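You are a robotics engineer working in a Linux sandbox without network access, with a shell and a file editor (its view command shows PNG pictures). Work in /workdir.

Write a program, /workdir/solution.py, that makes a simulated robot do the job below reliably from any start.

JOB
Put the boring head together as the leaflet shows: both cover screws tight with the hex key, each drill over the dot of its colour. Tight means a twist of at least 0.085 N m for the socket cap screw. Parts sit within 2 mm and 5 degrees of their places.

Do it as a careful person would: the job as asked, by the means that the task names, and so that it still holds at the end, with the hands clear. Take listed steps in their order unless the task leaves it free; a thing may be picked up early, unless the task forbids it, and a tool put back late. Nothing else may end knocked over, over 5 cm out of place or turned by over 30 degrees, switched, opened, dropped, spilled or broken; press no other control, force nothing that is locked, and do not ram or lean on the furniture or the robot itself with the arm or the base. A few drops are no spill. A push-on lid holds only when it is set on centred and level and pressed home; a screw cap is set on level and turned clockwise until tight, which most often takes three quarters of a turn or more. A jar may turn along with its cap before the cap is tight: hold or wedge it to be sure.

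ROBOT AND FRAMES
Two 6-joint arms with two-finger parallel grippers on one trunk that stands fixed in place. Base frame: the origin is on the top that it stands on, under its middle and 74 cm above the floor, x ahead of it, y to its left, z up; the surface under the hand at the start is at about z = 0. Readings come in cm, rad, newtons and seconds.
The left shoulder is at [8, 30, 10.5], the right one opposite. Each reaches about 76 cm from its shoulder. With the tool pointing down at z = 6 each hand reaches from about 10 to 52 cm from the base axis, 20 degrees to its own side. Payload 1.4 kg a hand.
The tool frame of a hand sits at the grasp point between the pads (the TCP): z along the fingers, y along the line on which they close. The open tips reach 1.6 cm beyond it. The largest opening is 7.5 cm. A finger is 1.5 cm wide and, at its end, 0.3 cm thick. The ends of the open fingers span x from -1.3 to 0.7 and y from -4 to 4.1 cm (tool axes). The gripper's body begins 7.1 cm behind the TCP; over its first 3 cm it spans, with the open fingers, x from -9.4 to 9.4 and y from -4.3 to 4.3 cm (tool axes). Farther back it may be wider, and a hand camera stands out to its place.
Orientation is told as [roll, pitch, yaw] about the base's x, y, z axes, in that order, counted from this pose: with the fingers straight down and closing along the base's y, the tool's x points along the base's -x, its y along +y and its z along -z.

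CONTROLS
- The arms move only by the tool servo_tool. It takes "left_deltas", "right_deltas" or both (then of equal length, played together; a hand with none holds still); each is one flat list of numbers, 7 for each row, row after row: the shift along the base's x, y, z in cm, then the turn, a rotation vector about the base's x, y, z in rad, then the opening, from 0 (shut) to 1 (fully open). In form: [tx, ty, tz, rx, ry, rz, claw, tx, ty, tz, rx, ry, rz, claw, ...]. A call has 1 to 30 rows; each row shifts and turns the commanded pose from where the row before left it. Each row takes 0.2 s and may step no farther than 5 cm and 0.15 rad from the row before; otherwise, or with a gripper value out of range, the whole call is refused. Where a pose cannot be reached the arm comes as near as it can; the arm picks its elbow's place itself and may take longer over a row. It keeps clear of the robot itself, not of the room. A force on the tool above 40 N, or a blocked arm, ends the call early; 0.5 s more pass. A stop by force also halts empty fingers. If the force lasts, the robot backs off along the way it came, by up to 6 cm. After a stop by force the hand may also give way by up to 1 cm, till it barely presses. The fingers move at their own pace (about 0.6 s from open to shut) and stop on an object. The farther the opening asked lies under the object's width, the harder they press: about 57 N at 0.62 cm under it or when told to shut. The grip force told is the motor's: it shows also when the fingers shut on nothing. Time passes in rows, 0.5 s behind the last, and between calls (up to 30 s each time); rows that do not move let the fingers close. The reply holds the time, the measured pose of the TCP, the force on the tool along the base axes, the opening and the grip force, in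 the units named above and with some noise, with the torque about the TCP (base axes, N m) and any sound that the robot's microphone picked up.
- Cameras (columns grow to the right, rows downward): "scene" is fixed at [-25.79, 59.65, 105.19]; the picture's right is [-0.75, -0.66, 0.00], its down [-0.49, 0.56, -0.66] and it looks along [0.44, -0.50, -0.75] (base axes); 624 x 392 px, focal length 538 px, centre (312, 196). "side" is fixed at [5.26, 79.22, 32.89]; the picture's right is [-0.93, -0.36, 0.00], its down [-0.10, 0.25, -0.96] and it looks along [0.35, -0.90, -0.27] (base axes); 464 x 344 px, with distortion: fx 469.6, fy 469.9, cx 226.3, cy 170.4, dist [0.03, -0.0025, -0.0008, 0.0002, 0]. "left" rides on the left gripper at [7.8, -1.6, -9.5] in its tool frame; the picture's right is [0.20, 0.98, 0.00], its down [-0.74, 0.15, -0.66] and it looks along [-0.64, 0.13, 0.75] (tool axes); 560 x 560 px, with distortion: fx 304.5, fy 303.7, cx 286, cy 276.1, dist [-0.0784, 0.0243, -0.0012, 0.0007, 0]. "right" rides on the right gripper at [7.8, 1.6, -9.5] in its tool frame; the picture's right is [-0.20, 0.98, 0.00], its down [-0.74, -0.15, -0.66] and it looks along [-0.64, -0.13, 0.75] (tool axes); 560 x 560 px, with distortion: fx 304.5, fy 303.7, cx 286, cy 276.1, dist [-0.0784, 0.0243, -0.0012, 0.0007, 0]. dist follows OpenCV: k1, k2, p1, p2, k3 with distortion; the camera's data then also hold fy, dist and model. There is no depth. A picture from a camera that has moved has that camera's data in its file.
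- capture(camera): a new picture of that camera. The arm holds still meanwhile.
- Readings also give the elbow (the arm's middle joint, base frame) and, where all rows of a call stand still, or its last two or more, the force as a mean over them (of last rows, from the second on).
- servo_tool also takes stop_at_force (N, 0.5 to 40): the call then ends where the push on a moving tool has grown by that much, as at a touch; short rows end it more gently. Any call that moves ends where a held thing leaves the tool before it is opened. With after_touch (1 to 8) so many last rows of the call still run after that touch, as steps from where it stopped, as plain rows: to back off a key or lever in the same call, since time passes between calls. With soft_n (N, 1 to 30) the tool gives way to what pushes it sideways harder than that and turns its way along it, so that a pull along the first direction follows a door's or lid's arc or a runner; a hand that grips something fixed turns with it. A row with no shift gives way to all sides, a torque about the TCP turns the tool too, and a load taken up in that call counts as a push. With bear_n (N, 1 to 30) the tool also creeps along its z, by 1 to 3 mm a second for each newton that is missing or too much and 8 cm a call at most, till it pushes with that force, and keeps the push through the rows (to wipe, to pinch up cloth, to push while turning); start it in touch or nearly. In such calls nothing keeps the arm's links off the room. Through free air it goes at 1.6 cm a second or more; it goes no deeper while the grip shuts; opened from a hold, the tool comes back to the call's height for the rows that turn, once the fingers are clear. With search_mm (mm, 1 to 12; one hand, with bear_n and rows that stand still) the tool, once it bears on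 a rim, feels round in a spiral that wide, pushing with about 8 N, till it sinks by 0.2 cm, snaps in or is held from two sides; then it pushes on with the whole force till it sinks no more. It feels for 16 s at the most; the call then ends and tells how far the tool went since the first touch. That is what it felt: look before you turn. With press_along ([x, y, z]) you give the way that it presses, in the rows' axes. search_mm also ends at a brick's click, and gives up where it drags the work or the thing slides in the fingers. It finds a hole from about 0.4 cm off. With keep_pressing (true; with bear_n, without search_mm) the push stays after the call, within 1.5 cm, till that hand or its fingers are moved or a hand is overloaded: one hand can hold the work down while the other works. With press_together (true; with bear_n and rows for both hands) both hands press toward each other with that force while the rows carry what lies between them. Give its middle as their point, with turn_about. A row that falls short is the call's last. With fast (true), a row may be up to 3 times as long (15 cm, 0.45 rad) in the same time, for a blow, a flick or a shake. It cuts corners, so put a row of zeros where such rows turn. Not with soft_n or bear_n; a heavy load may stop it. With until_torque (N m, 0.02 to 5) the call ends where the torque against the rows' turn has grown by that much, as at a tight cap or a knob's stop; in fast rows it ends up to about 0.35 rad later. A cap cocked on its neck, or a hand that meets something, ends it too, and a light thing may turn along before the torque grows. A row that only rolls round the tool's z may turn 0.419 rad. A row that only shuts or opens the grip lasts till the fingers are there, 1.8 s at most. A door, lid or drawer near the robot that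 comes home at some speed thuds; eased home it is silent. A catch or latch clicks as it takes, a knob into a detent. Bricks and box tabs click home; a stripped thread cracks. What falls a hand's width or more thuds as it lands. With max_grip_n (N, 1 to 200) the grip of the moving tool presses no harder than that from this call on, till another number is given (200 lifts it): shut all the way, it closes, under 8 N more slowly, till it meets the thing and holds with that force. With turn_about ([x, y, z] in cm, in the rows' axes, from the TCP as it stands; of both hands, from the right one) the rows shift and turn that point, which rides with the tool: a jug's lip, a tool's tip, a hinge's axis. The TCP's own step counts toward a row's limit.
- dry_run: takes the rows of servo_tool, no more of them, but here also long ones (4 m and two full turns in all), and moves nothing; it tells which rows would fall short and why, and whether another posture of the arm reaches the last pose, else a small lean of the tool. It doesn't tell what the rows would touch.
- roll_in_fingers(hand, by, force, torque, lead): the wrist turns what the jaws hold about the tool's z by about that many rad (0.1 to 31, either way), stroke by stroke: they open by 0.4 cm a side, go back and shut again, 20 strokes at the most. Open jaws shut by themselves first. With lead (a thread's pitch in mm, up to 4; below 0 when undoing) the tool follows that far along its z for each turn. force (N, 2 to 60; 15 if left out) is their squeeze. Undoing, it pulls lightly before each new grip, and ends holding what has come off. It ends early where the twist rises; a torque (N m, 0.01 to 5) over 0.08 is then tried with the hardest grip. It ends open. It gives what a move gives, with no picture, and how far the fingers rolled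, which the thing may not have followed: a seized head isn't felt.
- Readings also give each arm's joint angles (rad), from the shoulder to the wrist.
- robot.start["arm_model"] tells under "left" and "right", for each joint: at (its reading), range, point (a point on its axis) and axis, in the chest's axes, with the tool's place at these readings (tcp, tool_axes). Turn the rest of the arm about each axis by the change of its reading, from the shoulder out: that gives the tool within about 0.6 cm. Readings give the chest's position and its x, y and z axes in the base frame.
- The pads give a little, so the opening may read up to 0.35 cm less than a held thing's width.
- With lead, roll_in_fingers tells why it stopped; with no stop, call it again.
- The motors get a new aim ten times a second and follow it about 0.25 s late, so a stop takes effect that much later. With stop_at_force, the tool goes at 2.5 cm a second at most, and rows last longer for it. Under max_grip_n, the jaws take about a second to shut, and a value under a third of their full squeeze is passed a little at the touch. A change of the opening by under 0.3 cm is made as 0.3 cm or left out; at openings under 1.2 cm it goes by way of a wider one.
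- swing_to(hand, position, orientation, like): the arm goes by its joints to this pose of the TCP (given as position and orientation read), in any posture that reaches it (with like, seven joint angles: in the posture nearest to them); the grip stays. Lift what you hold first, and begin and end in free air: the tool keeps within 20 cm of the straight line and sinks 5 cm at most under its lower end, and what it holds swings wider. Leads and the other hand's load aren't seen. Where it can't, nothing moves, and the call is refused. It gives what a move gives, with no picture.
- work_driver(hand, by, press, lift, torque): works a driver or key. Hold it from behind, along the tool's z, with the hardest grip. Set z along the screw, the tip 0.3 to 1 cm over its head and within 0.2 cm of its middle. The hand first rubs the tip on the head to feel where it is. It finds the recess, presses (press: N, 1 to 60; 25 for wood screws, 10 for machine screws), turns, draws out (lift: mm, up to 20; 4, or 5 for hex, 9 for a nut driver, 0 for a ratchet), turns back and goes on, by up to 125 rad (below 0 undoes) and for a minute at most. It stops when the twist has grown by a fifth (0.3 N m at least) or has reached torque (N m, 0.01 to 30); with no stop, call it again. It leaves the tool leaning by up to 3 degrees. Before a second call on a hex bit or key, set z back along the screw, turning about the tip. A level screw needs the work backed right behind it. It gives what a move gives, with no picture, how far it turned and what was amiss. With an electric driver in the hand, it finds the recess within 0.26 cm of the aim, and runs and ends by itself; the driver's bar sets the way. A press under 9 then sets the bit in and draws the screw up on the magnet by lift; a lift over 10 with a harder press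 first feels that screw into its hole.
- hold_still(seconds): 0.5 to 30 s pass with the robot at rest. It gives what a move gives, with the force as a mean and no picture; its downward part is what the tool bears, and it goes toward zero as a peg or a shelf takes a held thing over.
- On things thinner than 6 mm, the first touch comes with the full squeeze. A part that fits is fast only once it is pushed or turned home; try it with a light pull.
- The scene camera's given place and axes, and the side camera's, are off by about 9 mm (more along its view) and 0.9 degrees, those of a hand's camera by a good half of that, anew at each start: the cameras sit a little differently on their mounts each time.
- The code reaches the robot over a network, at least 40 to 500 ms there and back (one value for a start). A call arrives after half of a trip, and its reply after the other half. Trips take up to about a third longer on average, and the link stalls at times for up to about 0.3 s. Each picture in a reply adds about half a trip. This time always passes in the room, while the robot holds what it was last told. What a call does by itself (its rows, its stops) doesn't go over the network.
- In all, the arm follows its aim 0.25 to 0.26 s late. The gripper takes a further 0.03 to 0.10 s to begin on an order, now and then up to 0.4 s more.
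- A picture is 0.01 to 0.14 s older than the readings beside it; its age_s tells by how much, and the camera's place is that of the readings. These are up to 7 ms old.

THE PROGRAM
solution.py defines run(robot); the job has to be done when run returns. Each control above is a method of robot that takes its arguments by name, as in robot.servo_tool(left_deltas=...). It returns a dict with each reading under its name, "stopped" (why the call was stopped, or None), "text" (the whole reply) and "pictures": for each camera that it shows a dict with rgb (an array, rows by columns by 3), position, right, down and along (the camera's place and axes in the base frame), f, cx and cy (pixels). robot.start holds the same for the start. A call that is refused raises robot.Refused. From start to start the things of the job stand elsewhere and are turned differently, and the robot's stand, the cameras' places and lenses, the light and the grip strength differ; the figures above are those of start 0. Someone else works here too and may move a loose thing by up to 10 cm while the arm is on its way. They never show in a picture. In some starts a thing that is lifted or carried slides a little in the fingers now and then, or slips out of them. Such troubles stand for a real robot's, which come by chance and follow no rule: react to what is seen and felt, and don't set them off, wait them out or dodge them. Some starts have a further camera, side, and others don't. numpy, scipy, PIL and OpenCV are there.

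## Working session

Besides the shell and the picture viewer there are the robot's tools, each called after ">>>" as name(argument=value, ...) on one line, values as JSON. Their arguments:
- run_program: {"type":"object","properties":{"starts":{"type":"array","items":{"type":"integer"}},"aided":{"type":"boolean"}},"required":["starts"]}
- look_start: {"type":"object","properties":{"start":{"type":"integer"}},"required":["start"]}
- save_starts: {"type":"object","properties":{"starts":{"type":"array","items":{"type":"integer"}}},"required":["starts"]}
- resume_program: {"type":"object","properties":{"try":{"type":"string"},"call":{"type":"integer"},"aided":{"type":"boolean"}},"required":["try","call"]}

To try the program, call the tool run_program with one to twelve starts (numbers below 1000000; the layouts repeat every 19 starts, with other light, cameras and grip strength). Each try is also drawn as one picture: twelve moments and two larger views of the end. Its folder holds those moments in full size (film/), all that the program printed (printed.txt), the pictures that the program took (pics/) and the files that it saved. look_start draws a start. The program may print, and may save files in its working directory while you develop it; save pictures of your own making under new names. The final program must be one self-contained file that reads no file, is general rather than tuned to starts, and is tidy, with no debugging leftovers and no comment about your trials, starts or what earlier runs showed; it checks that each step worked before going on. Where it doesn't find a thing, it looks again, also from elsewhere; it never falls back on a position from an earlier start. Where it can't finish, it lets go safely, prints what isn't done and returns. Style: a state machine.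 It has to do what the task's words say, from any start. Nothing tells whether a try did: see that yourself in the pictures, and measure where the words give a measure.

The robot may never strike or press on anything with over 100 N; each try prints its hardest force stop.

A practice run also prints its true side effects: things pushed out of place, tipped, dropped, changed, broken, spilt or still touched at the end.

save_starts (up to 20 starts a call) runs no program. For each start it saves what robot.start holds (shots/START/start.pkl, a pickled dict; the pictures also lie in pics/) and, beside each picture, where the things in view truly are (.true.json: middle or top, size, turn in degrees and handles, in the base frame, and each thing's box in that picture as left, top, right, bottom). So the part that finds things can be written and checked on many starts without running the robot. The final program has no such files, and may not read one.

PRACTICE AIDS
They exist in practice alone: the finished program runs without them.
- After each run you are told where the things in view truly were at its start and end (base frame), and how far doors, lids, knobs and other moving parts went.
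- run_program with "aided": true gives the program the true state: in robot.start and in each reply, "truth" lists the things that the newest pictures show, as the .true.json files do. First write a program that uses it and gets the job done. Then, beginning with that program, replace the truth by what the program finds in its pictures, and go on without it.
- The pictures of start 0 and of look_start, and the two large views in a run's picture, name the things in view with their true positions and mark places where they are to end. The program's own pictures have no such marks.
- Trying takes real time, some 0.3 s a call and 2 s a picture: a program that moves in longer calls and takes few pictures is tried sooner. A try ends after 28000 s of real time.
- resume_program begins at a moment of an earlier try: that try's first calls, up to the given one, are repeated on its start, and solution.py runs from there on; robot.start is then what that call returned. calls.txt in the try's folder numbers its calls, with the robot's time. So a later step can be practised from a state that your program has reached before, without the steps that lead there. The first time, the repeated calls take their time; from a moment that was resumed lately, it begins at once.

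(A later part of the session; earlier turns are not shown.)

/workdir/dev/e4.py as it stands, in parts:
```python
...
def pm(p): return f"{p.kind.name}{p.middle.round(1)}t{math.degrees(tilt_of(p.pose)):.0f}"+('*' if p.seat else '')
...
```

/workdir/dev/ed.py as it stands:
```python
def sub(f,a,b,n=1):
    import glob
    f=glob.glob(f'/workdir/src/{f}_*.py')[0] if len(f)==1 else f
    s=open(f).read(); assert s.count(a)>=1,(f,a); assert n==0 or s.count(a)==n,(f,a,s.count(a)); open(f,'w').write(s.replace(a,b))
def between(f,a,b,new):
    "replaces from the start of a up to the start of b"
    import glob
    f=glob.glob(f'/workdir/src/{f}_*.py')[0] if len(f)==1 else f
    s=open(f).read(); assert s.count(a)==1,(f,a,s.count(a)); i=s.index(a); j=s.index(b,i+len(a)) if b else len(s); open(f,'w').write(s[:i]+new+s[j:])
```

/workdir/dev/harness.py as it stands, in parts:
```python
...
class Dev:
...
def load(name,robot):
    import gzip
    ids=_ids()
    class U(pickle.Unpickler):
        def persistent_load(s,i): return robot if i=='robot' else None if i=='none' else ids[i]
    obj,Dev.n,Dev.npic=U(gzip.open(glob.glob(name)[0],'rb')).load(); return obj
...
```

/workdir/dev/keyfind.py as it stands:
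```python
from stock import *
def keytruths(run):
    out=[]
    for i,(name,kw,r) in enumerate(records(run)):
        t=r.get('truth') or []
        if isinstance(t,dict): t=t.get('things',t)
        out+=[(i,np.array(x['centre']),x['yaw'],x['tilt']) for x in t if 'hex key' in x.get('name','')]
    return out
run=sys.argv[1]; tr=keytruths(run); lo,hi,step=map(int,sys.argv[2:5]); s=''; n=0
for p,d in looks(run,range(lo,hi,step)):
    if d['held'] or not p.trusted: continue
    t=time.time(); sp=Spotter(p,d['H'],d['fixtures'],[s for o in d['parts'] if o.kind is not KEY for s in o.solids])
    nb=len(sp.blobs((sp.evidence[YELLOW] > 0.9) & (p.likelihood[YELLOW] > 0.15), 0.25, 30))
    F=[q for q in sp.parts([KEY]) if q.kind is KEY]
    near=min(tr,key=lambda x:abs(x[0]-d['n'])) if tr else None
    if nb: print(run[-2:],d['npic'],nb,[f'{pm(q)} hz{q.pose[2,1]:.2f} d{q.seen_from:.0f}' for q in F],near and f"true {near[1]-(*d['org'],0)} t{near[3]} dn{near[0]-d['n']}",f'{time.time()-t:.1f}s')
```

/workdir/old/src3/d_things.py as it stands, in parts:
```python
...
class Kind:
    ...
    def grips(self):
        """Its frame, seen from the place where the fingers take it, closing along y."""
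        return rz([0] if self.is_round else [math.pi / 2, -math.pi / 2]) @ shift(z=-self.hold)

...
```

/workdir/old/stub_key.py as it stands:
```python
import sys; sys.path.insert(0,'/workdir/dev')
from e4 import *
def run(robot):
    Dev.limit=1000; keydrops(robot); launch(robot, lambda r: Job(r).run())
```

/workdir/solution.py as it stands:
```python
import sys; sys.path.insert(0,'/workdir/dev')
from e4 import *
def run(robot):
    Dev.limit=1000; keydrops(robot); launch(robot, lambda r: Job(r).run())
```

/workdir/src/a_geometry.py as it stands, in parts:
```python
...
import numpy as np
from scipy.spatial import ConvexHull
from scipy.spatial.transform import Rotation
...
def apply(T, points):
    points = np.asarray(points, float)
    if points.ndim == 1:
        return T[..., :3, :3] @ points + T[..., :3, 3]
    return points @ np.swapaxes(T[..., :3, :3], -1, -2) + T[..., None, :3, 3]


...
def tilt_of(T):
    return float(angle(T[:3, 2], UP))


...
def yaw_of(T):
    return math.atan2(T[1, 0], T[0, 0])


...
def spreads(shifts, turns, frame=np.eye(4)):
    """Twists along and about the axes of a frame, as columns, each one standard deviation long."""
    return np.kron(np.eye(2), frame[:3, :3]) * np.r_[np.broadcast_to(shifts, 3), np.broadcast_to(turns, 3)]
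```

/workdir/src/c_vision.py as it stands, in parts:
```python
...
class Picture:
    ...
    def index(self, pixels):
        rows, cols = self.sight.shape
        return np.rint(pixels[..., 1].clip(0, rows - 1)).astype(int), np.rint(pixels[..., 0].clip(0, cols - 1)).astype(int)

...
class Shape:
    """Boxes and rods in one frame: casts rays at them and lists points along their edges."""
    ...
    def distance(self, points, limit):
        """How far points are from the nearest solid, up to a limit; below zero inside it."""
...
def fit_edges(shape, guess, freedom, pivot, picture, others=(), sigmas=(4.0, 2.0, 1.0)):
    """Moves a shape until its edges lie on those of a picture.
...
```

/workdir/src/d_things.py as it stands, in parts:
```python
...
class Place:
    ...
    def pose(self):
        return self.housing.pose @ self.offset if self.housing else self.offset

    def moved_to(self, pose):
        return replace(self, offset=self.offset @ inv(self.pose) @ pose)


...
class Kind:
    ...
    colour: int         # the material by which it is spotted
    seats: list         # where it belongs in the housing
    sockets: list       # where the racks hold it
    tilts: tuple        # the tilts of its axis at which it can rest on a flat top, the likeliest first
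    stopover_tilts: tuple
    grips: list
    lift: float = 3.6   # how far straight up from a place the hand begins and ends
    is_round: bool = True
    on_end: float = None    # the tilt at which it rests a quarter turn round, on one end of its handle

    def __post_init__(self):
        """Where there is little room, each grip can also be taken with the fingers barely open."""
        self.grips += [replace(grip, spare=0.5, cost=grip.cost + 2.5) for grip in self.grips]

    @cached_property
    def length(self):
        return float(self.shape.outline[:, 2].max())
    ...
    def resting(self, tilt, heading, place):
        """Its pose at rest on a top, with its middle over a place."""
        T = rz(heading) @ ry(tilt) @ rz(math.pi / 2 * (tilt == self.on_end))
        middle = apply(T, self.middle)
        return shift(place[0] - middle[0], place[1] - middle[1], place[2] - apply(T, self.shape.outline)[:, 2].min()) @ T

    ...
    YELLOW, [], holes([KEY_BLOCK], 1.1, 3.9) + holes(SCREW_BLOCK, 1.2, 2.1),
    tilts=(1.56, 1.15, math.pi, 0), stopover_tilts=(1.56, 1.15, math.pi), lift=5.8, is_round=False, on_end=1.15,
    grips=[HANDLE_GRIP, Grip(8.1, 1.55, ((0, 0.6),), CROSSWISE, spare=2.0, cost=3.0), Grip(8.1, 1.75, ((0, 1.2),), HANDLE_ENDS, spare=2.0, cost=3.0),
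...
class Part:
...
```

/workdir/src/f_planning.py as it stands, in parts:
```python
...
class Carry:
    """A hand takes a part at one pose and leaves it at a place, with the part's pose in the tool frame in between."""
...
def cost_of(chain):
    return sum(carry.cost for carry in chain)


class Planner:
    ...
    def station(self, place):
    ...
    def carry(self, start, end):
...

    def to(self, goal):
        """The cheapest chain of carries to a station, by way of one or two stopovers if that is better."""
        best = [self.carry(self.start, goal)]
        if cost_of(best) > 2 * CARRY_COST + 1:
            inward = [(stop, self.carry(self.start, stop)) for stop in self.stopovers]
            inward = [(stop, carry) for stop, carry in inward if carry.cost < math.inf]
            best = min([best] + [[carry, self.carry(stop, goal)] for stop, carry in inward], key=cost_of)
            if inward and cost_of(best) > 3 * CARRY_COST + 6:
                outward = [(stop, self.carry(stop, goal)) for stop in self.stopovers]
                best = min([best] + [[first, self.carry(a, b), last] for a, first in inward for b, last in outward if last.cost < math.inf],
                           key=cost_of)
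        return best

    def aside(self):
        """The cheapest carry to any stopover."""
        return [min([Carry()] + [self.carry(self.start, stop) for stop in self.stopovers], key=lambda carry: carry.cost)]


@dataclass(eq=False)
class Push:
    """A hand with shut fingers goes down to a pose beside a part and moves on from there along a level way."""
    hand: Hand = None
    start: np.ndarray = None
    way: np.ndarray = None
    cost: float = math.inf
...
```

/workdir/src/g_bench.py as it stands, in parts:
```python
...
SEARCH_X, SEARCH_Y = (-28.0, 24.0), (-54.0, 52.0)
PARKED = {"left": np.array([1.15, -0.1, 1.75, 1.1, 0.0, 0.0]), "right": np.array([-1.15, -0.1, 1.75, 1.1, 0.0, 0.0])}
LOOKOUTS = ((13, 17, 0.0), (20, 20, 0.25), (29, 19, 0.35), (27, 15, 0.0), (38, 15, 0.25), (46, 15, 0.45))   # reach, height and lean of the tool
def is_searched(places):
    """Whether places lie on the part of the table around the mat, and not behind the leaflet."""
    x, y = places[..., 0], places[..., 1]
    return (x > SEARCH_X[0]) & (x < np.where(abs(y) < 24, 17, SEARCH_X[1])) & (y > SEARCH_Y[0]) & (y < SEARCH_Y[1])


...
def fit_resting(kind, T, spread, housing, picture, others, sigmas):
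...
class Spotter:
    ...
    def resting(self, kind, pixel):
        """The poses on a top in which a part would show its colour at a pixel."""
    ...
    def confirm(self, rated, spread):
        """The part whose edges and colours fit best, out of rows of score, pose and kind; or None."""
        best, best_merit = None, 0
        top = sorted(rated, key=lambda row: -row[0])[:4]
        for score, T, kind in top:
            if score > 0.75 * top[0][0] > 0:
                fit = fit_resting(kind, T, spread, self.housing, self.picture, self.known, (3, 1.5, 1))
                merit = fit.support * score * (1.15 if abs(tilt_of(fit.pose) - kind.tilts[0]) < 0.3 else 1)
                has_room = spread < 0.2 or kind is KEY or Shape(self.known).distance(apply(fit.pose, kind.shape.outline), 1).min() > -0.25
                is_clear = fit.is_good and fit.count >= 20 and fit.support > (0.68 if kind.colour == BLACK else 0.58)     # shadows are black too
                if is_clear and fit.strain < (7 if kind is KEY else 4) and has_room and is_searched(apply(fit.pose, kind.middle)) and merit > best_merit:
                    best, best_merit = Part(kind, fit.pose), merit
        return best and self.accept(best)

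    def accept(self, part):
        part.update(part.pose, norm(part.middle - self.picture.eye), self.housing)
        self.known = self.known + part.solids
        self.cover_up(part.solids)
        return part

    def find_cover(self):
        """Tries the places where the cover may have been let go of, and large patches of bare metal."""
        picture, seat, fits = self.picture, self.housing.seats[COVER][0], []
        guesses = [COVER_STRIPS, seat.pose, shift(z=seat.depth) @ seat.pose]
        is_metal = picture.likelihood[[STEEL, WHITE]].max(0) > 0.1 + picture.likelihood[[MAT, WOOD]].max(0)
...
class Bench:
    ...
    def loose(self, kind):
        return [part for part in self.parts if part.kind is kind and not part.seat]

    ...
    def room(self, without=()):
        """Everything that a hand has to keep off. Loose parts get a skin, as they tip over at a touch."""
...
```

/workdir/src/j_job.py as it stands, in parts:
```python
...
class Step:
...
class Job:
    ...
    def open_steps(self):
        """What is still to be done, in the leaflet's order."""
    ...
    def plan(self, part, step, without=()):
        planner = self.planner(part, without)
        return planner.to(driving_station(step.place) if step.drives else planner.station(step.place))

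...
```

View /workdir/v/m.png

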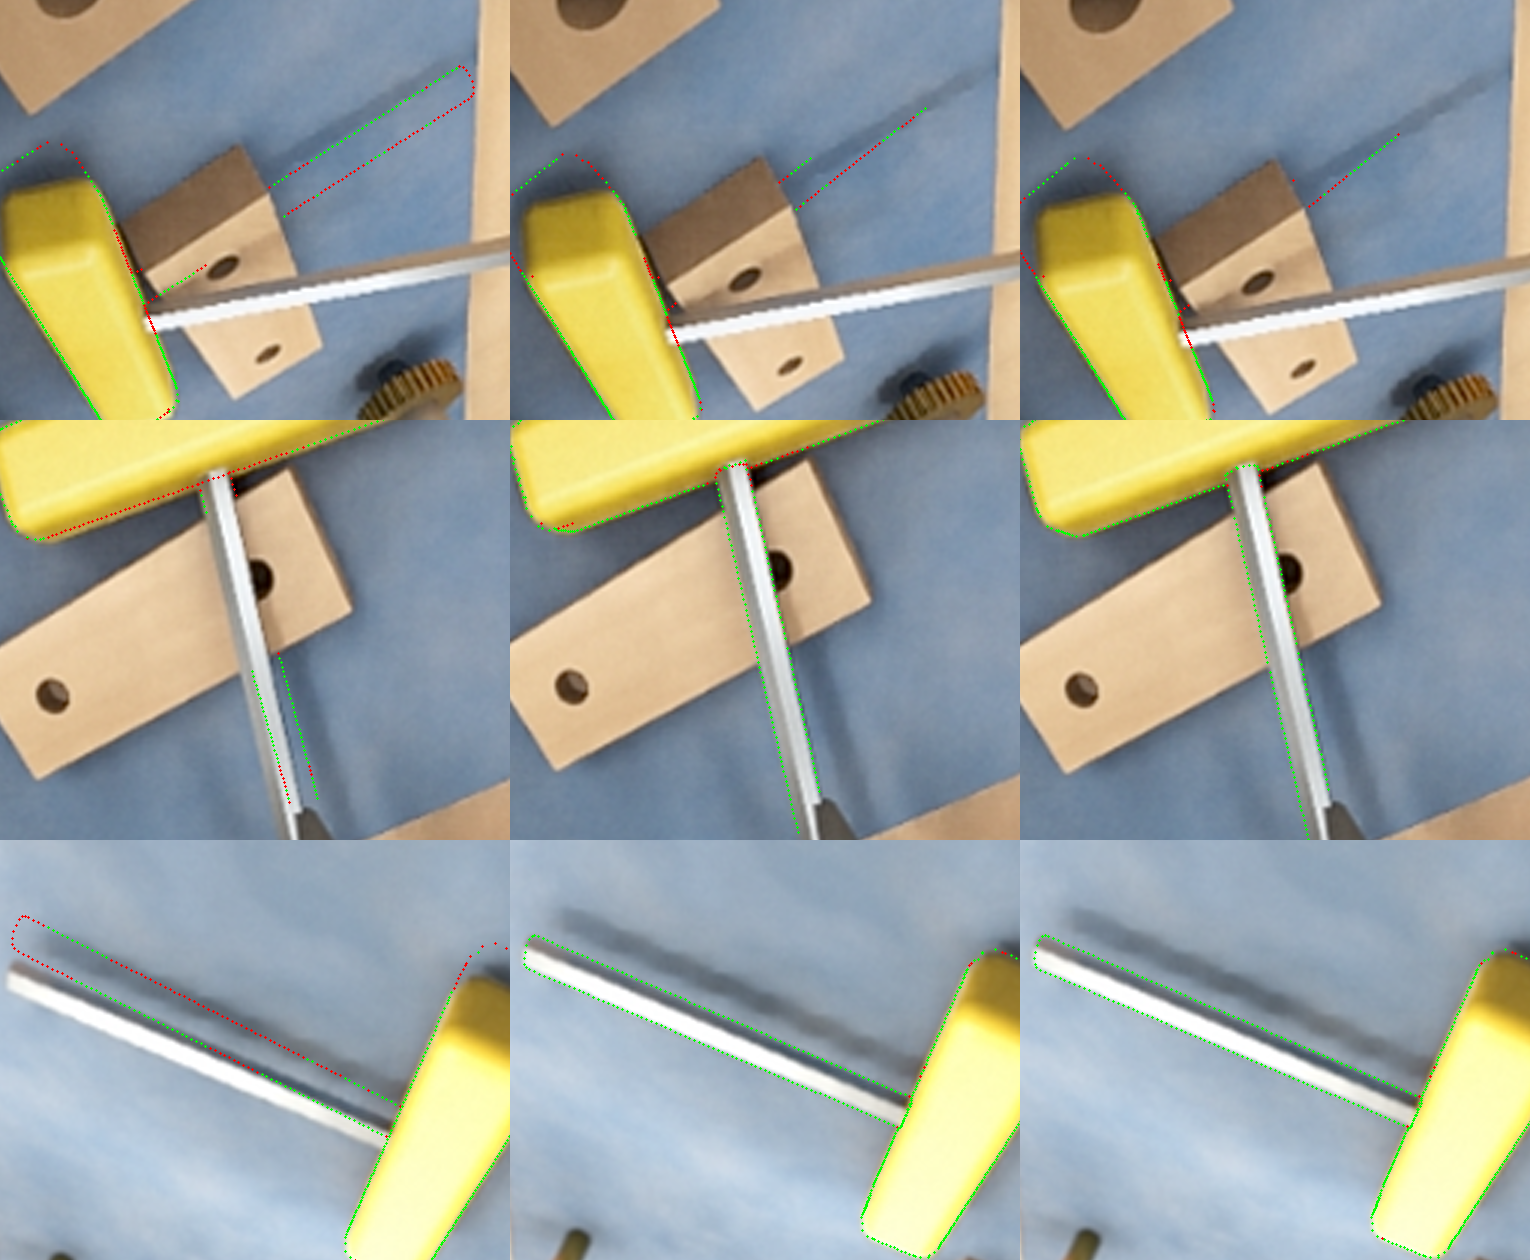

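```bash
cd /workdir/dev; cat > /tmp/e.py <<'E'
from ed import *
between('g','''        best, best_merit = None, 0
        top = sorted(''','''    def accept(''','''        best, best_merit = None, 0
        rated = sorted(rated, key=lambda row: -row[0])
        for rank, (score, T, kind) in enumerate(rated):
            if score > 0.75 * rated[0][0] > 0 and rank < (8 if kind is KEY else 4):
                fit = self.fit(kind, T, spread)
                merit = fit.support ** (3 if kind is KEY else 1) * score * (1.15 if abs(tilt_of(fit.pose) - kind.tilts[0]) < 0.3 else 1)
                is_in_socket = spread < 0.2 or (kind is KEY and tilt_of(fit.pose) < 0.5)
                has_room = is_in_socket or Shape(self.known).distance(apply(fit.pose, kind.shape.outline), 1).min() > -0.25
                is_clear = fit.is_good and fit.count >= 20 and fit.support > LEAST_SUPPORT.get(kind.colour, 0.58)
                if is_clear and fit.strain < 4 and has_room and is_searched(apply(fit.pose, kind.middle)) and merit > best_merit:
                    best, best_merit = Part(kind, fit.pose), merit
        return best and self.accept(best)

    def fit(self, kind, T, spread):
        """The colours tell little of where the key's thin shaft is, so its edges are also sought farther off."""
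        fit = fit_resting(kind, T, spread, self.housing, self.picture, self.known, (3, 1.5, 1))
        if kind is not KEY or (fit.support > 0.75 and fit.strain < 4):
            return fit
        T = fit_edges(kind.shape, T, spreads(0.4, 0.15), apply(T, kind.mark), self.picture, self.known, (10, 6, 3, 1.5)).pose
        return max(fit, fit_resting(kind, T, spread, self.housing, self.picture, self.known, (3, 1.5, 1)), key=lambda fit: fit.support * (fit.strain < 4))

''')
sub('g','''PARKED = {''','''LEAST_SUPPORT = {BLACK: 0.68, YELLOW: 0.63}     # higher than for others: shadows are black too, and the key's handle fits either way round
PARKED = {''')
sub('d','tilts=(1.56, 1.15, math.pi, 0)','tilts=(1.56, 1.15, math.pi, 0, 1.9)')
E
PYTHONPATH=$PYTHONPATH:. python /tmp/e.py; for r in 82 84 85 87 88 89; do (python keyfind.py 036_start$r 14 130 7 > /tmp/kf$r.txt 2>&1 &) ; done; sleep 120; cat /tmp/kf8[2457-9].txt | cut -c1-75; nproc
```

```text
82 21 1 ['key[-10.3   1.6   2.9]t105 hz-0.00 d19'] None 5.1s
82 28 1 ['key[-9.4  0.9  2.5]t101 hz-0.01 d19'] None 5.2s
82 42 1 ['key[-10.    0.4   2.8]t104 hz-0.01 d17'] None 11.6s
82 49 1 [] None 11.9s
82 56 1 ['key[-10.9   0.9   3.1]t111 hz0.01 d17'] None 3.8s
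82 63 1 ['key[-10.8   1.1   3.1]t109 hz-0.00 d18'] None 3.8s
82 70 1 ['key[-10.7   1.4   3. ]t109 hz0.01 d19'] None 4.7s
82 77 1 ['key[-10.6   1.4   3. ]t108 hz-0.00 d19'] None 4.2s
82 84 1 ['key[-10.7   1.4   3. ]t107 hz-0.01 d17'] None 2.1s
82 91 1 ['key[-10.7   1.4   3.1]t108 hz-0.01 d17'] None 2.2s
82 98 1 ['key[-10.5   1.8   2.9]t108 hz0.01 d19'] None 1.3s
82 105 1 ['key[-10.6   1.6   3. ]t107 hz-0.02 d18'] None 1.2s
84 14 1 ['key[  8.5 -19.1   5.4]t179 hz-0.01 d16'] None 6.1s
84 21 1 ['key[ 10.4 -19.    5.3]t179 hz-0.02 d20'] None 5.9s
84 28 1 ['key[ 11.8 -20.6   5.4]t179 hz0.01 d17'] None 5.3s
84 35 1 ['key[ 11.6 -19.5   5.3]t179 hz0.02 d14'] None 4.3s
84 42 1 ['key[  9.9 -19.9   5.3]t180 hz0.01 d17'] None 6.7s
84 49 1 ['key[ 10.1 -19.9   5.3]t180 hz-0.00 d17'] None 5.6s
84 56 1 ['key[ 10.5 -18.9   5.4]t179 hz0.00 d13'] None 3.9s
84 63 1 ['key[-13.5 -27.4   1.8]t101 hz0.04 d16'] None 3.1s
84 70 1 [] None 6.2s
84 77 1 ['key[-14.2 -29.2   1.4]t99 hz-0.01 d15'] None 4.7s
85 28 1 ['key[-10.4 -17.3   1.7]t90 hz0.00 d16'] None 2.6s
85 35 1 ['key[-10.4 -17.3   1.7]t90 hz0.00 d16'] None 4.2s
85 42 1 ['key[-10.5 -17.4   1.7]t90 hz0.00 d16'] None 4.2s
85 49 1 ['key[-10.  -17.    1.6]t90 hz-0.01 d15'] None 4.6s
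85 63 1 [] None 3.9s
85 70 1 ['key[-10.4 -17.4   1.7]t90 hz-0.00 d18'] None 4.6s
85 77 1 [] None 6.7s
85 84 1 ['key[-10.5 -17.7   1.7]t89 hz0.01 d33'] None 3.4s
85 91 1 [] None 5.1s
85 98 1 ['key[-10.5 -17.8   1.7]t90 hz-0.00 d19'] None 3.1s
85 105 1 ['key[-10.5 -17.7   1.7]t90 hz0.00 d17'] None 3.5s
85 112 1 ['key[-10.6 -17.7   1.7]t89 hz-0.02 d20'] None 3.1s
85 119 1 ['key[-10.7 -18.    1.6]t90 hz0.01 d24'] None 2.2s
85 126 1 ['key[-10.8 -18.1   1.7]t90 hz0.00 d18'] None 1.1s
87 21 1 ['key[ 10.5 -27.    5.6]t0 hz-0.00 d18'] true [ 10.5 -27.    5.6] t
87 28 1 [] true [ 10.5 -27.    5.6] t0 dn-54 5.6s
87 35 1 ['key[ -8.1 -14.    4.7]t89 hz1.00 d16'] true [ 10.5 -27.    5.6] t
87 56 4 [] true [-15.4 -21.5   1.7] t90 dn63 12.6s
87 70 1 ['key[-15.4 -21.5   1.7]t89 hz-0.03 d12'] true [-15.4 -21.5   1.7] 
87 77 1 ['key[-15.3 -21.5   1.7]t89 hz-0.03 d17'] true [-15.4 -21.5   1.7] 
87 91 1 ['key[-12.6 -21.    1.6]t90 hz0.02 d29'] true [-12.7 -21.    1.7] t
87 98 1 ['key[-12.5 -21.2   1.7]t90 hz0.00 d18'] true [-12.7 -21.    1.7] t
87 105 1 ['key[-12.6 -21.1   1.7]t91 hz-0.01 d14'] true [-12.7 -21.    1.7]
87 112 1 ['key[-12.6 -21.2   1.7]t90 hz-0.01 d18'] true [-12.7 -21.    1.7]
87 119 1 ['key[-12.5 -21.1   1.6]t91 hz-0.00 d19'] true [-12.7 -21.    1.7]
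87 126 1 ['key[-12.4 -21.    1.7]t90 hz0.00 d18'] true [-12.7 -21.    1.7] 
88 21 1 ['key[-11.4 -18.    1.7]t91 hz-0.00 d15'] None 4.6s
88 28 1 ['key[-11.3 -18.2   1.7]t90 hz0.02 d18'] None 5.0s
88 35 1 ['key[-11.2 -18.1   1.7]t90 hz0.02 d31'] None 6.0s
88 42 1 ['key[-11.3 -18.1   1.7]t91 hz0.02 d14'] None 5.2s
88 49 1 ['key[-11.5 -18.1   1.7]t90 hz-0.00 d17'] None 3.7s
88 56 1 ['key[-11.4 -18.1   1.7]t90 hz0.01 d31'] None 4.9s
88 63 1 ['key[-11.5 -18.1   1.7]t90 hz0.01 d15'] None 4.3s
88 70 1 ['key[-11.5 -18.1   1.8]t90 hz0.02 d13'] None 4.4s
88 77 1 ['key[-11.5 -18.    1.7]t90 hz0.01 d18'] None 4.8s
88 91 1 ['key[-13.7 -16.    1.7]t91 hz-0.01 d18'] None 4.4s
89 14 1 ['key[-12.2 -18.2   5.4]t0 hz0.00 d19'] None 2.5s
89 28 1 [] None 0.2s
89 91 2 ['key[-11.5 -19.1   5.5]t12 hz0.15 d30'] None 12.7s
89 98 1 [] None 10.6s
2
```

```bash
cd /workdir/dev; cat > /tmp/e.py <<'E'
from ed import *
sub('d','''    on_end: float = None    # the tilt at which it rests a quarter turn round, on one end of its handle''','''    on_end: tuple = ()  # the tilts at which it rests a quarter turn round, on one end of its handle''')
sub('d','(tilt == self.on_end)','(tilt in self.on_end)')
sub('d','tilts=(1.56, 1.15, math.pi, 0, 1.9), stopover_tilts=(1.56, 1.15, math.pi), lift=5.8, is_round=False, on_end=1.15,','tilts=(1.56, 1.15, 1.58, 1.9, math.pi, 0), on_end=(1.15, 1.58), stopover_tilts=(1.56, 1.15, math.pi), lift=5.8, is_round=False,')
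E
PYTHONPATH=$PYTHONPATH:. python /tmp/e.py; grep -n "PLAN" ../runs/033_start82/log.txt | cut -c1-200 | sed -n 8,22p; ls ../runs/033_start82/s | sort -n | tr '\n' ' '
```

```text
125:#233 p54 324s PLAN put the screw into its place at y = -11.2 cm in the head | screw[ -1.2 -20.1   1.3]t80 r g1.7 lean-82 c1.5 @[-12.97 -21.37 1.16] t80.2 h90 > r g1.7 lean-60 c3.0 @[0.00 -11.20 4.
132:#254 p60 362s PLAN put the screw into its place at y = -11.2 cm in the head | screw[-13.  -20.5   1.3]t80 r g1.7 lean-60 c3.0 @[0.00 -11.20 4.00] t0.0 h0
143:#276 p66 395s PLAN put the screw into its place at y = 11.2 cm in the head | screw[ -7.3 -11.7   1.3]t80 l g1.7 lean-90 c1.6 @[-12.97 12.57 1.16] t80.2 h-90 > l g1.7 lean-60 c2.6 @[0.00 11.20 4.00
151:#290 p70 427s PLAN put the screw into its place at y = 11.2 cm in the head | screw[-11.    8.2   1.8]t40 l g1.7 lean23 c0.5 @[-0.00 11.26 4.00] t0.0 h0
162:#324 p77 469s PLAN put the screw into its place at y = 11.2 cm in the head | screw[-10.9   7.4   1.9]t139 l g1.7 lean98 c3.7 @[-12.28 12.29 1.16] t80.2 h-135 > l g1.7 lean-60 c2.9 @[-0.00 11.26 4.
170:#351 p83 509s PLAN put the screw into its place at y = 11.2 cm in the head | screw[-11.1   7.7   1.8]t40 l g1.7 lean30 c0.7 @[-0.00 11.26 4.00] t0.0 h0
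175:#364 p86 526s PLAN put the screw into its place at y = 11.2 cm in the head | screw[-11.3   8.1   1.8]t40 l g1.7 lean0 c1.4 @[-0.00 11.26 4.00] t0.0 h0
186:#392 p92 564s PLAN put the screw into its place at y = 11.2 cm in the head | screw[-11.3   8.3   1.8]t40 l g1.7 lean38 c1.6 @[-0.00 11.26 4.00] t0.0 h0
192:#409 p96 586s PLAN put the screw into its place at y = 11.2 cm in the head | screw[-10.8   7.9   1.3]t80 l g1.7 lean38 c4.4 @[-0.00 11.26 4.00] t0.0 h0
202:#430 p102 621s PLAN tighten the screw at y = -11.2 cm in the head | key[ 10.4 -27.    5.6]t1 r g8.2 lean-11 c0.6 @[0.39 -11.13 4.00] t0.0 h0
275:#571 p121 888s PLAN tighten the screw at y = 11.2 cm in the head | held key r g8.2 lean-12 c0.1 @[-10.00 1.00 1.20] t0.0 h0 > l g8.2 lean-11 c0.1 @[-0.00 11.26 4.00] t0.0 h0
292:#596 p125 918s PLAN tighten the screw at y = 11.2 cm in the head | key[-10.1   1.1   5.7]t2 l g8.2 lean-11 c0.1 @[-0.00 11.26 4.00] t0.0 h0
362:#732 p143 1183s PLAN put the red drill into its place at y = 8.0 cm in the head | held key l g8.2 lean-12 c0.1 @[-10.00 1.00 1.20] t0.0 h0 > r g8.2 lean-11 c0.9 @[10.50 -27.00 1.10] t0.0 h0
378:#755 p147 1213s PLAN put the red drill into its place at y = 8.0 cm in the head | red drill[  2.  -23.1   4. ]t0 r g4.4 lean-30 c0.6 @[0.13 8.07 5.30] t0.0 h-0
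390:#783 p153 1254s PLAN put the black drill into its place at y = 4.8 cm in the head | black drill[ -3. -23.   4.]t1 r g4.4 lean-30 c0.6 @[0.18 4.87 5.30] t0.0 h-0
1.pkl 5.pkl 9.pkl 12.pkl 16.pkl 20.pkl 24.pkl 27.pkl 30.pkl 33.pkl 37.pkl 40.pkl 65.pkl 95.pkl 118.pkl 141.pkl 165.pkl 188.pkl 233.pkl 254.pkl 276.pkl 290.pkl 299.pkl 312.pkl 324.pkl 334.pkl 348.pkl 351.pkl 364.pkl 369.pkl 380.pkl 392.pkl 406.pkl 409.pkl 430.pkl 571.pkl 596.pkl 732.pkl 755.pkl 783.pkl 809.pkl 835.pkl 860.pkl 886.pkl 911.pkl 953.pkl 990.pkl 993.pkl 996.pkl 999.pkl 
```

```bash
cd /workdir/dev; cat > keyplan.py <<'E'
from e4 import *
Dev.verbose=0
def fresh(snap):
    j=load(snap,None); b=j.bench
    return j,b
snap=sys.argv[1]; rnd=np.random.default_rng(int(sys.argv[2])); N=int(sys.argv[3])
j,b=fresh(snap); key=b.loose(KEY)[0]; steps=[s for s in j.open_steps() if s.drives]; home=Step(KEY,KEY.sockets[0].moved_to(key.pose))
def show(tag):
    for s in (steps+[home] if tag=='home' else [rnd.choice(steps+[home])]):
        if tag=='home' and s is home: continue
        t=time.time(); c=j.plan(key,s); print(tag,pm(key),f'y{math.degrees(yaw_of(key.pose)):.0f}','->','drive %.0f'%s.place.pose[1,3] if s.drives else 'home',f'{time.time()-t:.1f}s',
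            'NONE' if cost_of(c)==math.inf else ' > '.join(f"{x.hand.name[0]}{KEY.grips.index(x.grip)} c{x.cost-CARRY_COST:.1f} t{math.degrees(tilt_of(x.put.pose)):.0f}" for x in c),flush=True)
show('home')
for k in range(N):
    tilt=rnd.choice([1.56,1.56,1.56,math.pi,1.15,1.58])
    while True:
        key.pose=KEY.resting(tilt,rnd.uniform(0,6.3),(rnd.uniform(-15,13),rnd.uniform(-30,18),MAT_TOP))
        if Shape([s for s in b.room([key]).solids if s[2].max()<30]).distance(apply(key.pose,KEY.shape.outline),1).min()>0.05: break
    show(str(tilt)[:4])
E
python keyplan.py ../runs/033_start82/s/430.pkl 0 20 > /tmp/k1.txt 2>&1 & python keyplan.py ../runs/033_start82/s/430.pkl 1 20 > /tmp/k2.txt 2>&1; wait; cat /tmp/k1.txt /tmp/k2.txt
```

```text
home key[ 10.4 -27.    5.6]t1 y3 -> drive -11 0.1s r0 c3.4 t0
home key[ 10.4 -27.    5.6]t1 y3 -> drive 11 10.5s r0 c6.0 t0 > l0 c2.6 t0
1.58 key[-13.9 -29.2   4.5]t91 y-173 -> drive 11 10.5s r1 c5.9 t0 > l0 c2.7 t0
1.56 key[-10.1  11.4   1.7]t89 y-97 -> home 10.3s r2 c8.3 t66 > r1 c8.2 t1
1.56 key[ 9.9 14.8  1.7]t89 y175 -> drive 11 10.3s l2 c7.5 t66 > r1 c5.2 t0 > l0 c2.7 t0
3.14 key[-6.  -1.5  5.4]t180 y26 -> drive 11 9.8s NONE
3.14 key[  9.9 -19.1   5.4]t180 y-39 -> drive 11 9.6s NONE
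1.15 key[8.3 7.8 3. ]t66 y120 -> drive 11 10.1s l2 c6.5 t66 > l1 c4.4 t0 > l0 c2.5 t0
1.56 key[-13.4 -13.9   1.7]t89 y-44 -> drive -11 10.2s r2 c9.4 t66 > r1 c5.1 t0 > r0 c2.5 t0
3.14 key[  7.3 -18.9   5.4]t180 y-17 -> drive -11 9.2s NONE
1.15 key[ -9.4 -25.6   3. ]t66 y-124 -> drive -11 6.6s r1 c4.3 t0 > r0 c2.5 t0
3.14 key[12.9 15.5  5.4]t180 y44 -> drive 11 9.6s NONE
1.56 key[11.  16.5  1.7]t89 y-97 -> drive 11 10.1s l2 c10.4 t66 > l1 c4.4 t0 > l0 c2.5 t0
1.58 key[12.5 15.9  4.5]t91 y42 -> drive -11 9.5s l2 c6.5 t66 > r1 c4.4 t0 > r0 c2.5 t0
1.56 key[-8.5  8.5  1.7]t89 y173 -> drive -11 9.6s l2 c7.6 t66 > r1 c5.1 t0 > r0 c2.5 t0
1.56 key[-14.2   4.5   1.7]t89 y-138 -> home 9.6s r2 c9.2 t66 > r1 c8.2 t1
1.56 key[ -7.8 -18.4   1.7]t89 y-157 -> drive -11 9.9s r2 c7.2 t66 > r1 c4.4 t0 > r0 c2.5 t0
1.56 key[-11.5 -16.2   1.7]t89 y82 -> home 9.5s r2 c7.7 t66 > r1 c8.2 t1
1.15 key[ 11.9 -12.3   3. ]t66 y-44 -> drive 11 9.5s r1 c7.2 t0 > l0 c2.6 t0
1.56 key[ 10.5 -27.9   1.7]t89 y147 -> drive 11 0.1s NONE
3.14 key[ 4.7 15.3  5.4]t180 y-81 -> home 9.2s l3 c7.5 t89 > l2 c8.2 t66 > l1 c8.8 t1
1.15 key[-13.3 -11.7   3. ]t66 y42 -> drive -11 7.4s r1 c5.3 t0 > r0 c2.5 t0
home key[ 10.4 -27.    5.6]t1 y3 -> drive -11 0.1s r0 c3.4 t0
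home key[ 10.4 -27.    5.6]t1 y3 -> drive 11 10.9s r0 c6.0 t0 > l0 c2.6 t0
1.56 key[12.5 16.2  1.7]t89 y175 -> drive 11 10.9s l2 c7.1 t66 > r1 c5.3 t0 > l0 c2.7 t0
1.56 key[ -7.2 -22.3   1.7]t89 y-165 -> home 10.7s r2 c7.8 t66 > r1 c8.2 t1
1.56 key[-11.8  -0.1   1.7]t89 y-174 -> home 11.2s r2 c9.0 t66 > r1 c8.2 t1
1.56 key[ 10.7 -28.1   1.7]t89 y-139 -> home 11.0s r2 c4.8 t89 > r2 c7.2 t66 > r1 c8.2 t1
1.15 key[  7.  -20.8   3. ]t66 y-23 -> drive 11 10.7s r1 c7.7 t0 > l0 c2.6 t0
3.14 key[-12.7  11.1   5.4]t180 y-111 -> home 10.3s r3 c8.4 t89 > r2 c7.8 t66 > r1 c8.2 t1
1.15 key[ -1.8 -16.8   3. ]t66 y46 -> home 10.2s r1 c11.9 t1
1.58 key[ 12.  -22.8   4.5]t91 y21 -> drive -11 10.0s r2 c4.5 t66 > r1 c4.4 t0 > r0 c2.5 t0
1.56 key[ 3.9 14.1  1.7]t89 y9 -> drive 11 10.2s l2 c9.0 t66 > l1 c5.1 t0 > l0 c2.5 t0
1.58 key[  3.5 -18.2   4.5]t91 y50 -> home 10.0s r2 c4.5 t66 > r1 c8.3 t1
1.15 key[  8.3 -27.    3. ]t66 y166 -> home 9.4s r1 c6.4 t0 > r0 c5.9 t1
1.15 key[ -8.2 -17.7   3. ]t66 y90 -> home 9.7s r1 c5.2 t0 > r0 c5.9 t1
1.56 key[7.2 6.4 1.7]t89 y-80 -> drive -11 9.5s NONE
1.15 key[ -1.3 -19.8   3. ]t66 y118 -> drive 11 10.1s r1 c7.0 t0 > l0 c2.7 t0
1.56 key[12.7  6.4  1.7]t89 y73 -> drive -11 9.2s NONE
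1.15 key[-9.1 13.4  3. ]t66 y-110 -> drive 11 9.6s l1 c6.2 t0 > l0 c2.7 t0
1.56 key[ 13.  -17.4   1.7]t89 y110 -> drive -11 9.6s r2 c9.4 t66 > r1 c4.4 t0 > r0 c2.5 t0
1.56 key[-9.8  2.4  1.7]t89 y12 -> home 9.6s r6 c8.4 t89 > r2 c7.2 t66 > r1 c8.2 t1
1.56 key[-11.    4.4   1.7]t89 y-176 -> drive 11 9.5s r2 c9.4 t66 > r1 c4.5 t0 > l0 c2.7 t0
1.58 key[-13.7 -21.6   4.5]t91 y138 -> drive -11 9.7s l1 c6.6 t0 > r0 c2.7 t0
```

```bash
cd /workdir/dev; cat > /tmp/e.py <<'E'
from ed import *
between('f','''    def to(self, goal):''','''    def aside(self):''','''    def to(self, goal):
        """The cheapest chain of carries to a station, by way of stopovers if that is better."""
        best = [self.carry(self.start, goal)]
        if cost_of(best) > 2 * CARRY_COST + 1:
            inward = [(stop, self.carry(self.start, stop)) for stop in self.stopovers]
            inward = [(stop, carry) for stop, carry in inward if carry.cost < math.inf]
            best = min([best] + [[carry, self.carry(stop, goal)] for stop, carry in inward], key=cost_of)
            if inward and cost_of(best) > 3 * CARRY_COST + 6:
                best = self.long_chain([self.start, *self.stopovers, goal])
        return best

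    def long_chain(self, stations):
        """The cheapest chain of any length from the first station to the last."""
        table = math.inf
        for grasp in self.grasps:
            costs = np.array(np.broadcast_arrays(*(station.costs(grasp).min(1) for station in stations)))
            table = np.minimum(table, (costs[:, None] + costs).min(-1) + grasp.grip.cost + CARRY_COST)
        following, chain, k = dijkstra(table, indices=len(stations) - 1, return_predecessors=True)[1], [], 0
        while following[k] >= 0:
            chain.append(self.carry(stations[k], stations[following[k]]))
            k = following[k]
        return chain or [Carry()]

''')
sub('a','from scipy.spatial import ConvexHull','from scipy.sparse.csgraph import dijkstra\nfrom scipy.spatial import ConvexHull')
E
PYTHONPATH=$PYTHONPATH:. python /tmp/e.py; python keyplan.py ../runs/033_start82/s/430.pkl 0 20 > /tmp/k1.txt 2>&1 & python keyplan.py ../runs/033_start82/s/430.pkl 1 16 > /tmp/k2.txt 2>&1; wait; cat /tmp/k1.txt /tmp/k2.txt | grep -v "^1.15"
```

```text
home key[ 10.4 -27.    5.6]t1 y3 -> drive -11 0.1s r0 c3.4 t0
home key[ 10.4 -27.    5.6]t1 y3 -> drive 11 10.4s r0 c6.0 t0 > l0 c2.6 t0
1.58 key[-13.9 -29.2   4.5]t91 y-173 -> drive 11 10.5s r1 c5.9 t0 > l0 c2.7 t0
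1.56 key[-10.1  11.4   1.7]t89 y-97 -> home 11.6s r2 c8.3 t66 > r1 c8.2 t1
1.56 key[ 9.9 14.8  1.7]t89 y175 -> drive 11 11.3s l2 c7.5 t66 > r1 c5.2 t0 > l0 c2.7 t0
3.14 key[-6.  -1.5  5.4]t180 y26 -> drive 11 11.7s r3 c7.5 t89 > r2 c7.8 t66 > r1 c4.5 t0 > l0 c2.7 t0
3.14 key[  9.9 -19.1   5.4]t180 y-39 -> drive 11 11.1s r3 c5.1 t180 > l3 c6.9 t89 > l2 c7.6 t66 > r1 c5.3 t0 > l0 c2.7 t0
1.56 key[-13.4 -13.9   1.7]t89 y-44 -> drive -11 12.4s r2 c9.4 t66 > r1 c5.1 t0 > r0 c2.5 t0
3.14 key[  7.3 -18.9   5.4]t180 y-17 -> drive -11 11.6s l3 c7.1 t89 > l2 c7.6 t66 > r1 c5.2 t0 > r0 c2.5 t0
3.14 key[12.9 15.5  5.4]t180 y44 -> drive 11 10.9s l3 c7.0 t180 > l3 c6.9 t89 > l2 c7.6 t66 > r1 c5.3 t0 > l0 c2.7 t0
1.56 key[11.  16.5  1.7]t89 y-97 -> drive 11 11.3s l2 c10.4 t66 > l1 c4.4 t0 > l0 c2.5 t0
1.58 key[12.5 15.9  4.5]t91 y42 -> drive -11 11.5s l2 c6.5 t66 > r1 c4.4 t0 > r0 c2.5 t0
1.56 key[-8.5  8.5  1.7]t89 y173 -> drive -11 11.7s l2 c7.6 t66 > r1 c5.1 t0 > r0 c2.5 t0
1.56 key[-14.2   4.5   1.7]t89 y-138 -> home 10.7s r2 c9.2 t66 > r1 c8.2 t1
1.56 key[ -7.8 -18.4   1.7]t89 y-157 -> drive -11 12.0s r2 c7.2 t66 > r1 c4.4 t0 > r0 c2.5 t0
1.56 key[-11.5 -16.2   1.7]t89 y82 -> home 12.1s r2 c7.7 t66 > r1 c8.2 t1
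1.56 key[ 10.5 -27.9   1.7]t89 y147 -> drive 11 0.1s NONE
3.14 key[ 4.7 15.3  5.4]t180 y-81 -> home 12.5s l3 c7.5 t89 > l2 c8.2 t66 > l1 c8.8 t1
home key[ 10.4 -27.    5.6]t1 y3 -> drive -11 0.1s r0 c3.4 t0
home key[ 10.4 -27.    5.6]t1 y3 -> drive 11 10.4s r0 c6.0 t0 > l0 c2.6 t0
1.56 key[12.5 16.2  1.7]t89 y175 -> drive 11 10.5s l2 c7.1 t66 > r1 c5.3 t0 > l0 c2.7 t0
1.56 key[ -7.2 -22.3   1.7]t89 y-165 -> home 11.4s r2 c7.8 t66 > r1 c8.2 t1
1.56 key[-11.8  -0.1   1.7]t89 y-174 -> home 10.3s r2 c9.0 t66 > r1 c8.2 t1
1.56 key[ 10.7 -28.1   1.7]t89 y-139 -> home 11.0s r2 c4.8 t89 > r2 c7.2 t66 > r1 c8.2 t1
3.14 key[-12.7  11.1   5.4]t180 y-111 -> home 10.9s r3 c8.4 t89 > r2 c7.8 t66 > r1 c8.2 t1
1.58 key[ 12.  -22.8   4.5]t91 y21 -> drive -11 11.4s r2 c4.5 t66 > r1 c4.4 t0 > r0 c2.5 t0
1.56 key[ 3.9 14.1  1.7]t89 y9 -> drive 11 10.9s l2 c9.0 t66 > l1 c5.1 t0 > l0 c2.5 t0
1.58 key[  3.5 -18.2   4.5]t91 y50 -> home 10.4s r2 c4.5 t66 > r1 c8.3 t1
1.56 key[7.2 6.4 1.7]t89 y-80 -> drive -11 11.6s l3 c5.9 t89 > r2 c7.2 t66 > r1 c4.4 t0 > r0 c2.5 t0
1.56 key[12.7  6.4  1.7]t89 y73 -> drive -11 11.7s l2 c7.3 t89 > r2 c7.9 t66 > r1 c4.4 t0 > r0 c2.5 t0
```

```bash
cd /workdir; cp old/stub_key.py solution.py
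```

```text
(no output)
```

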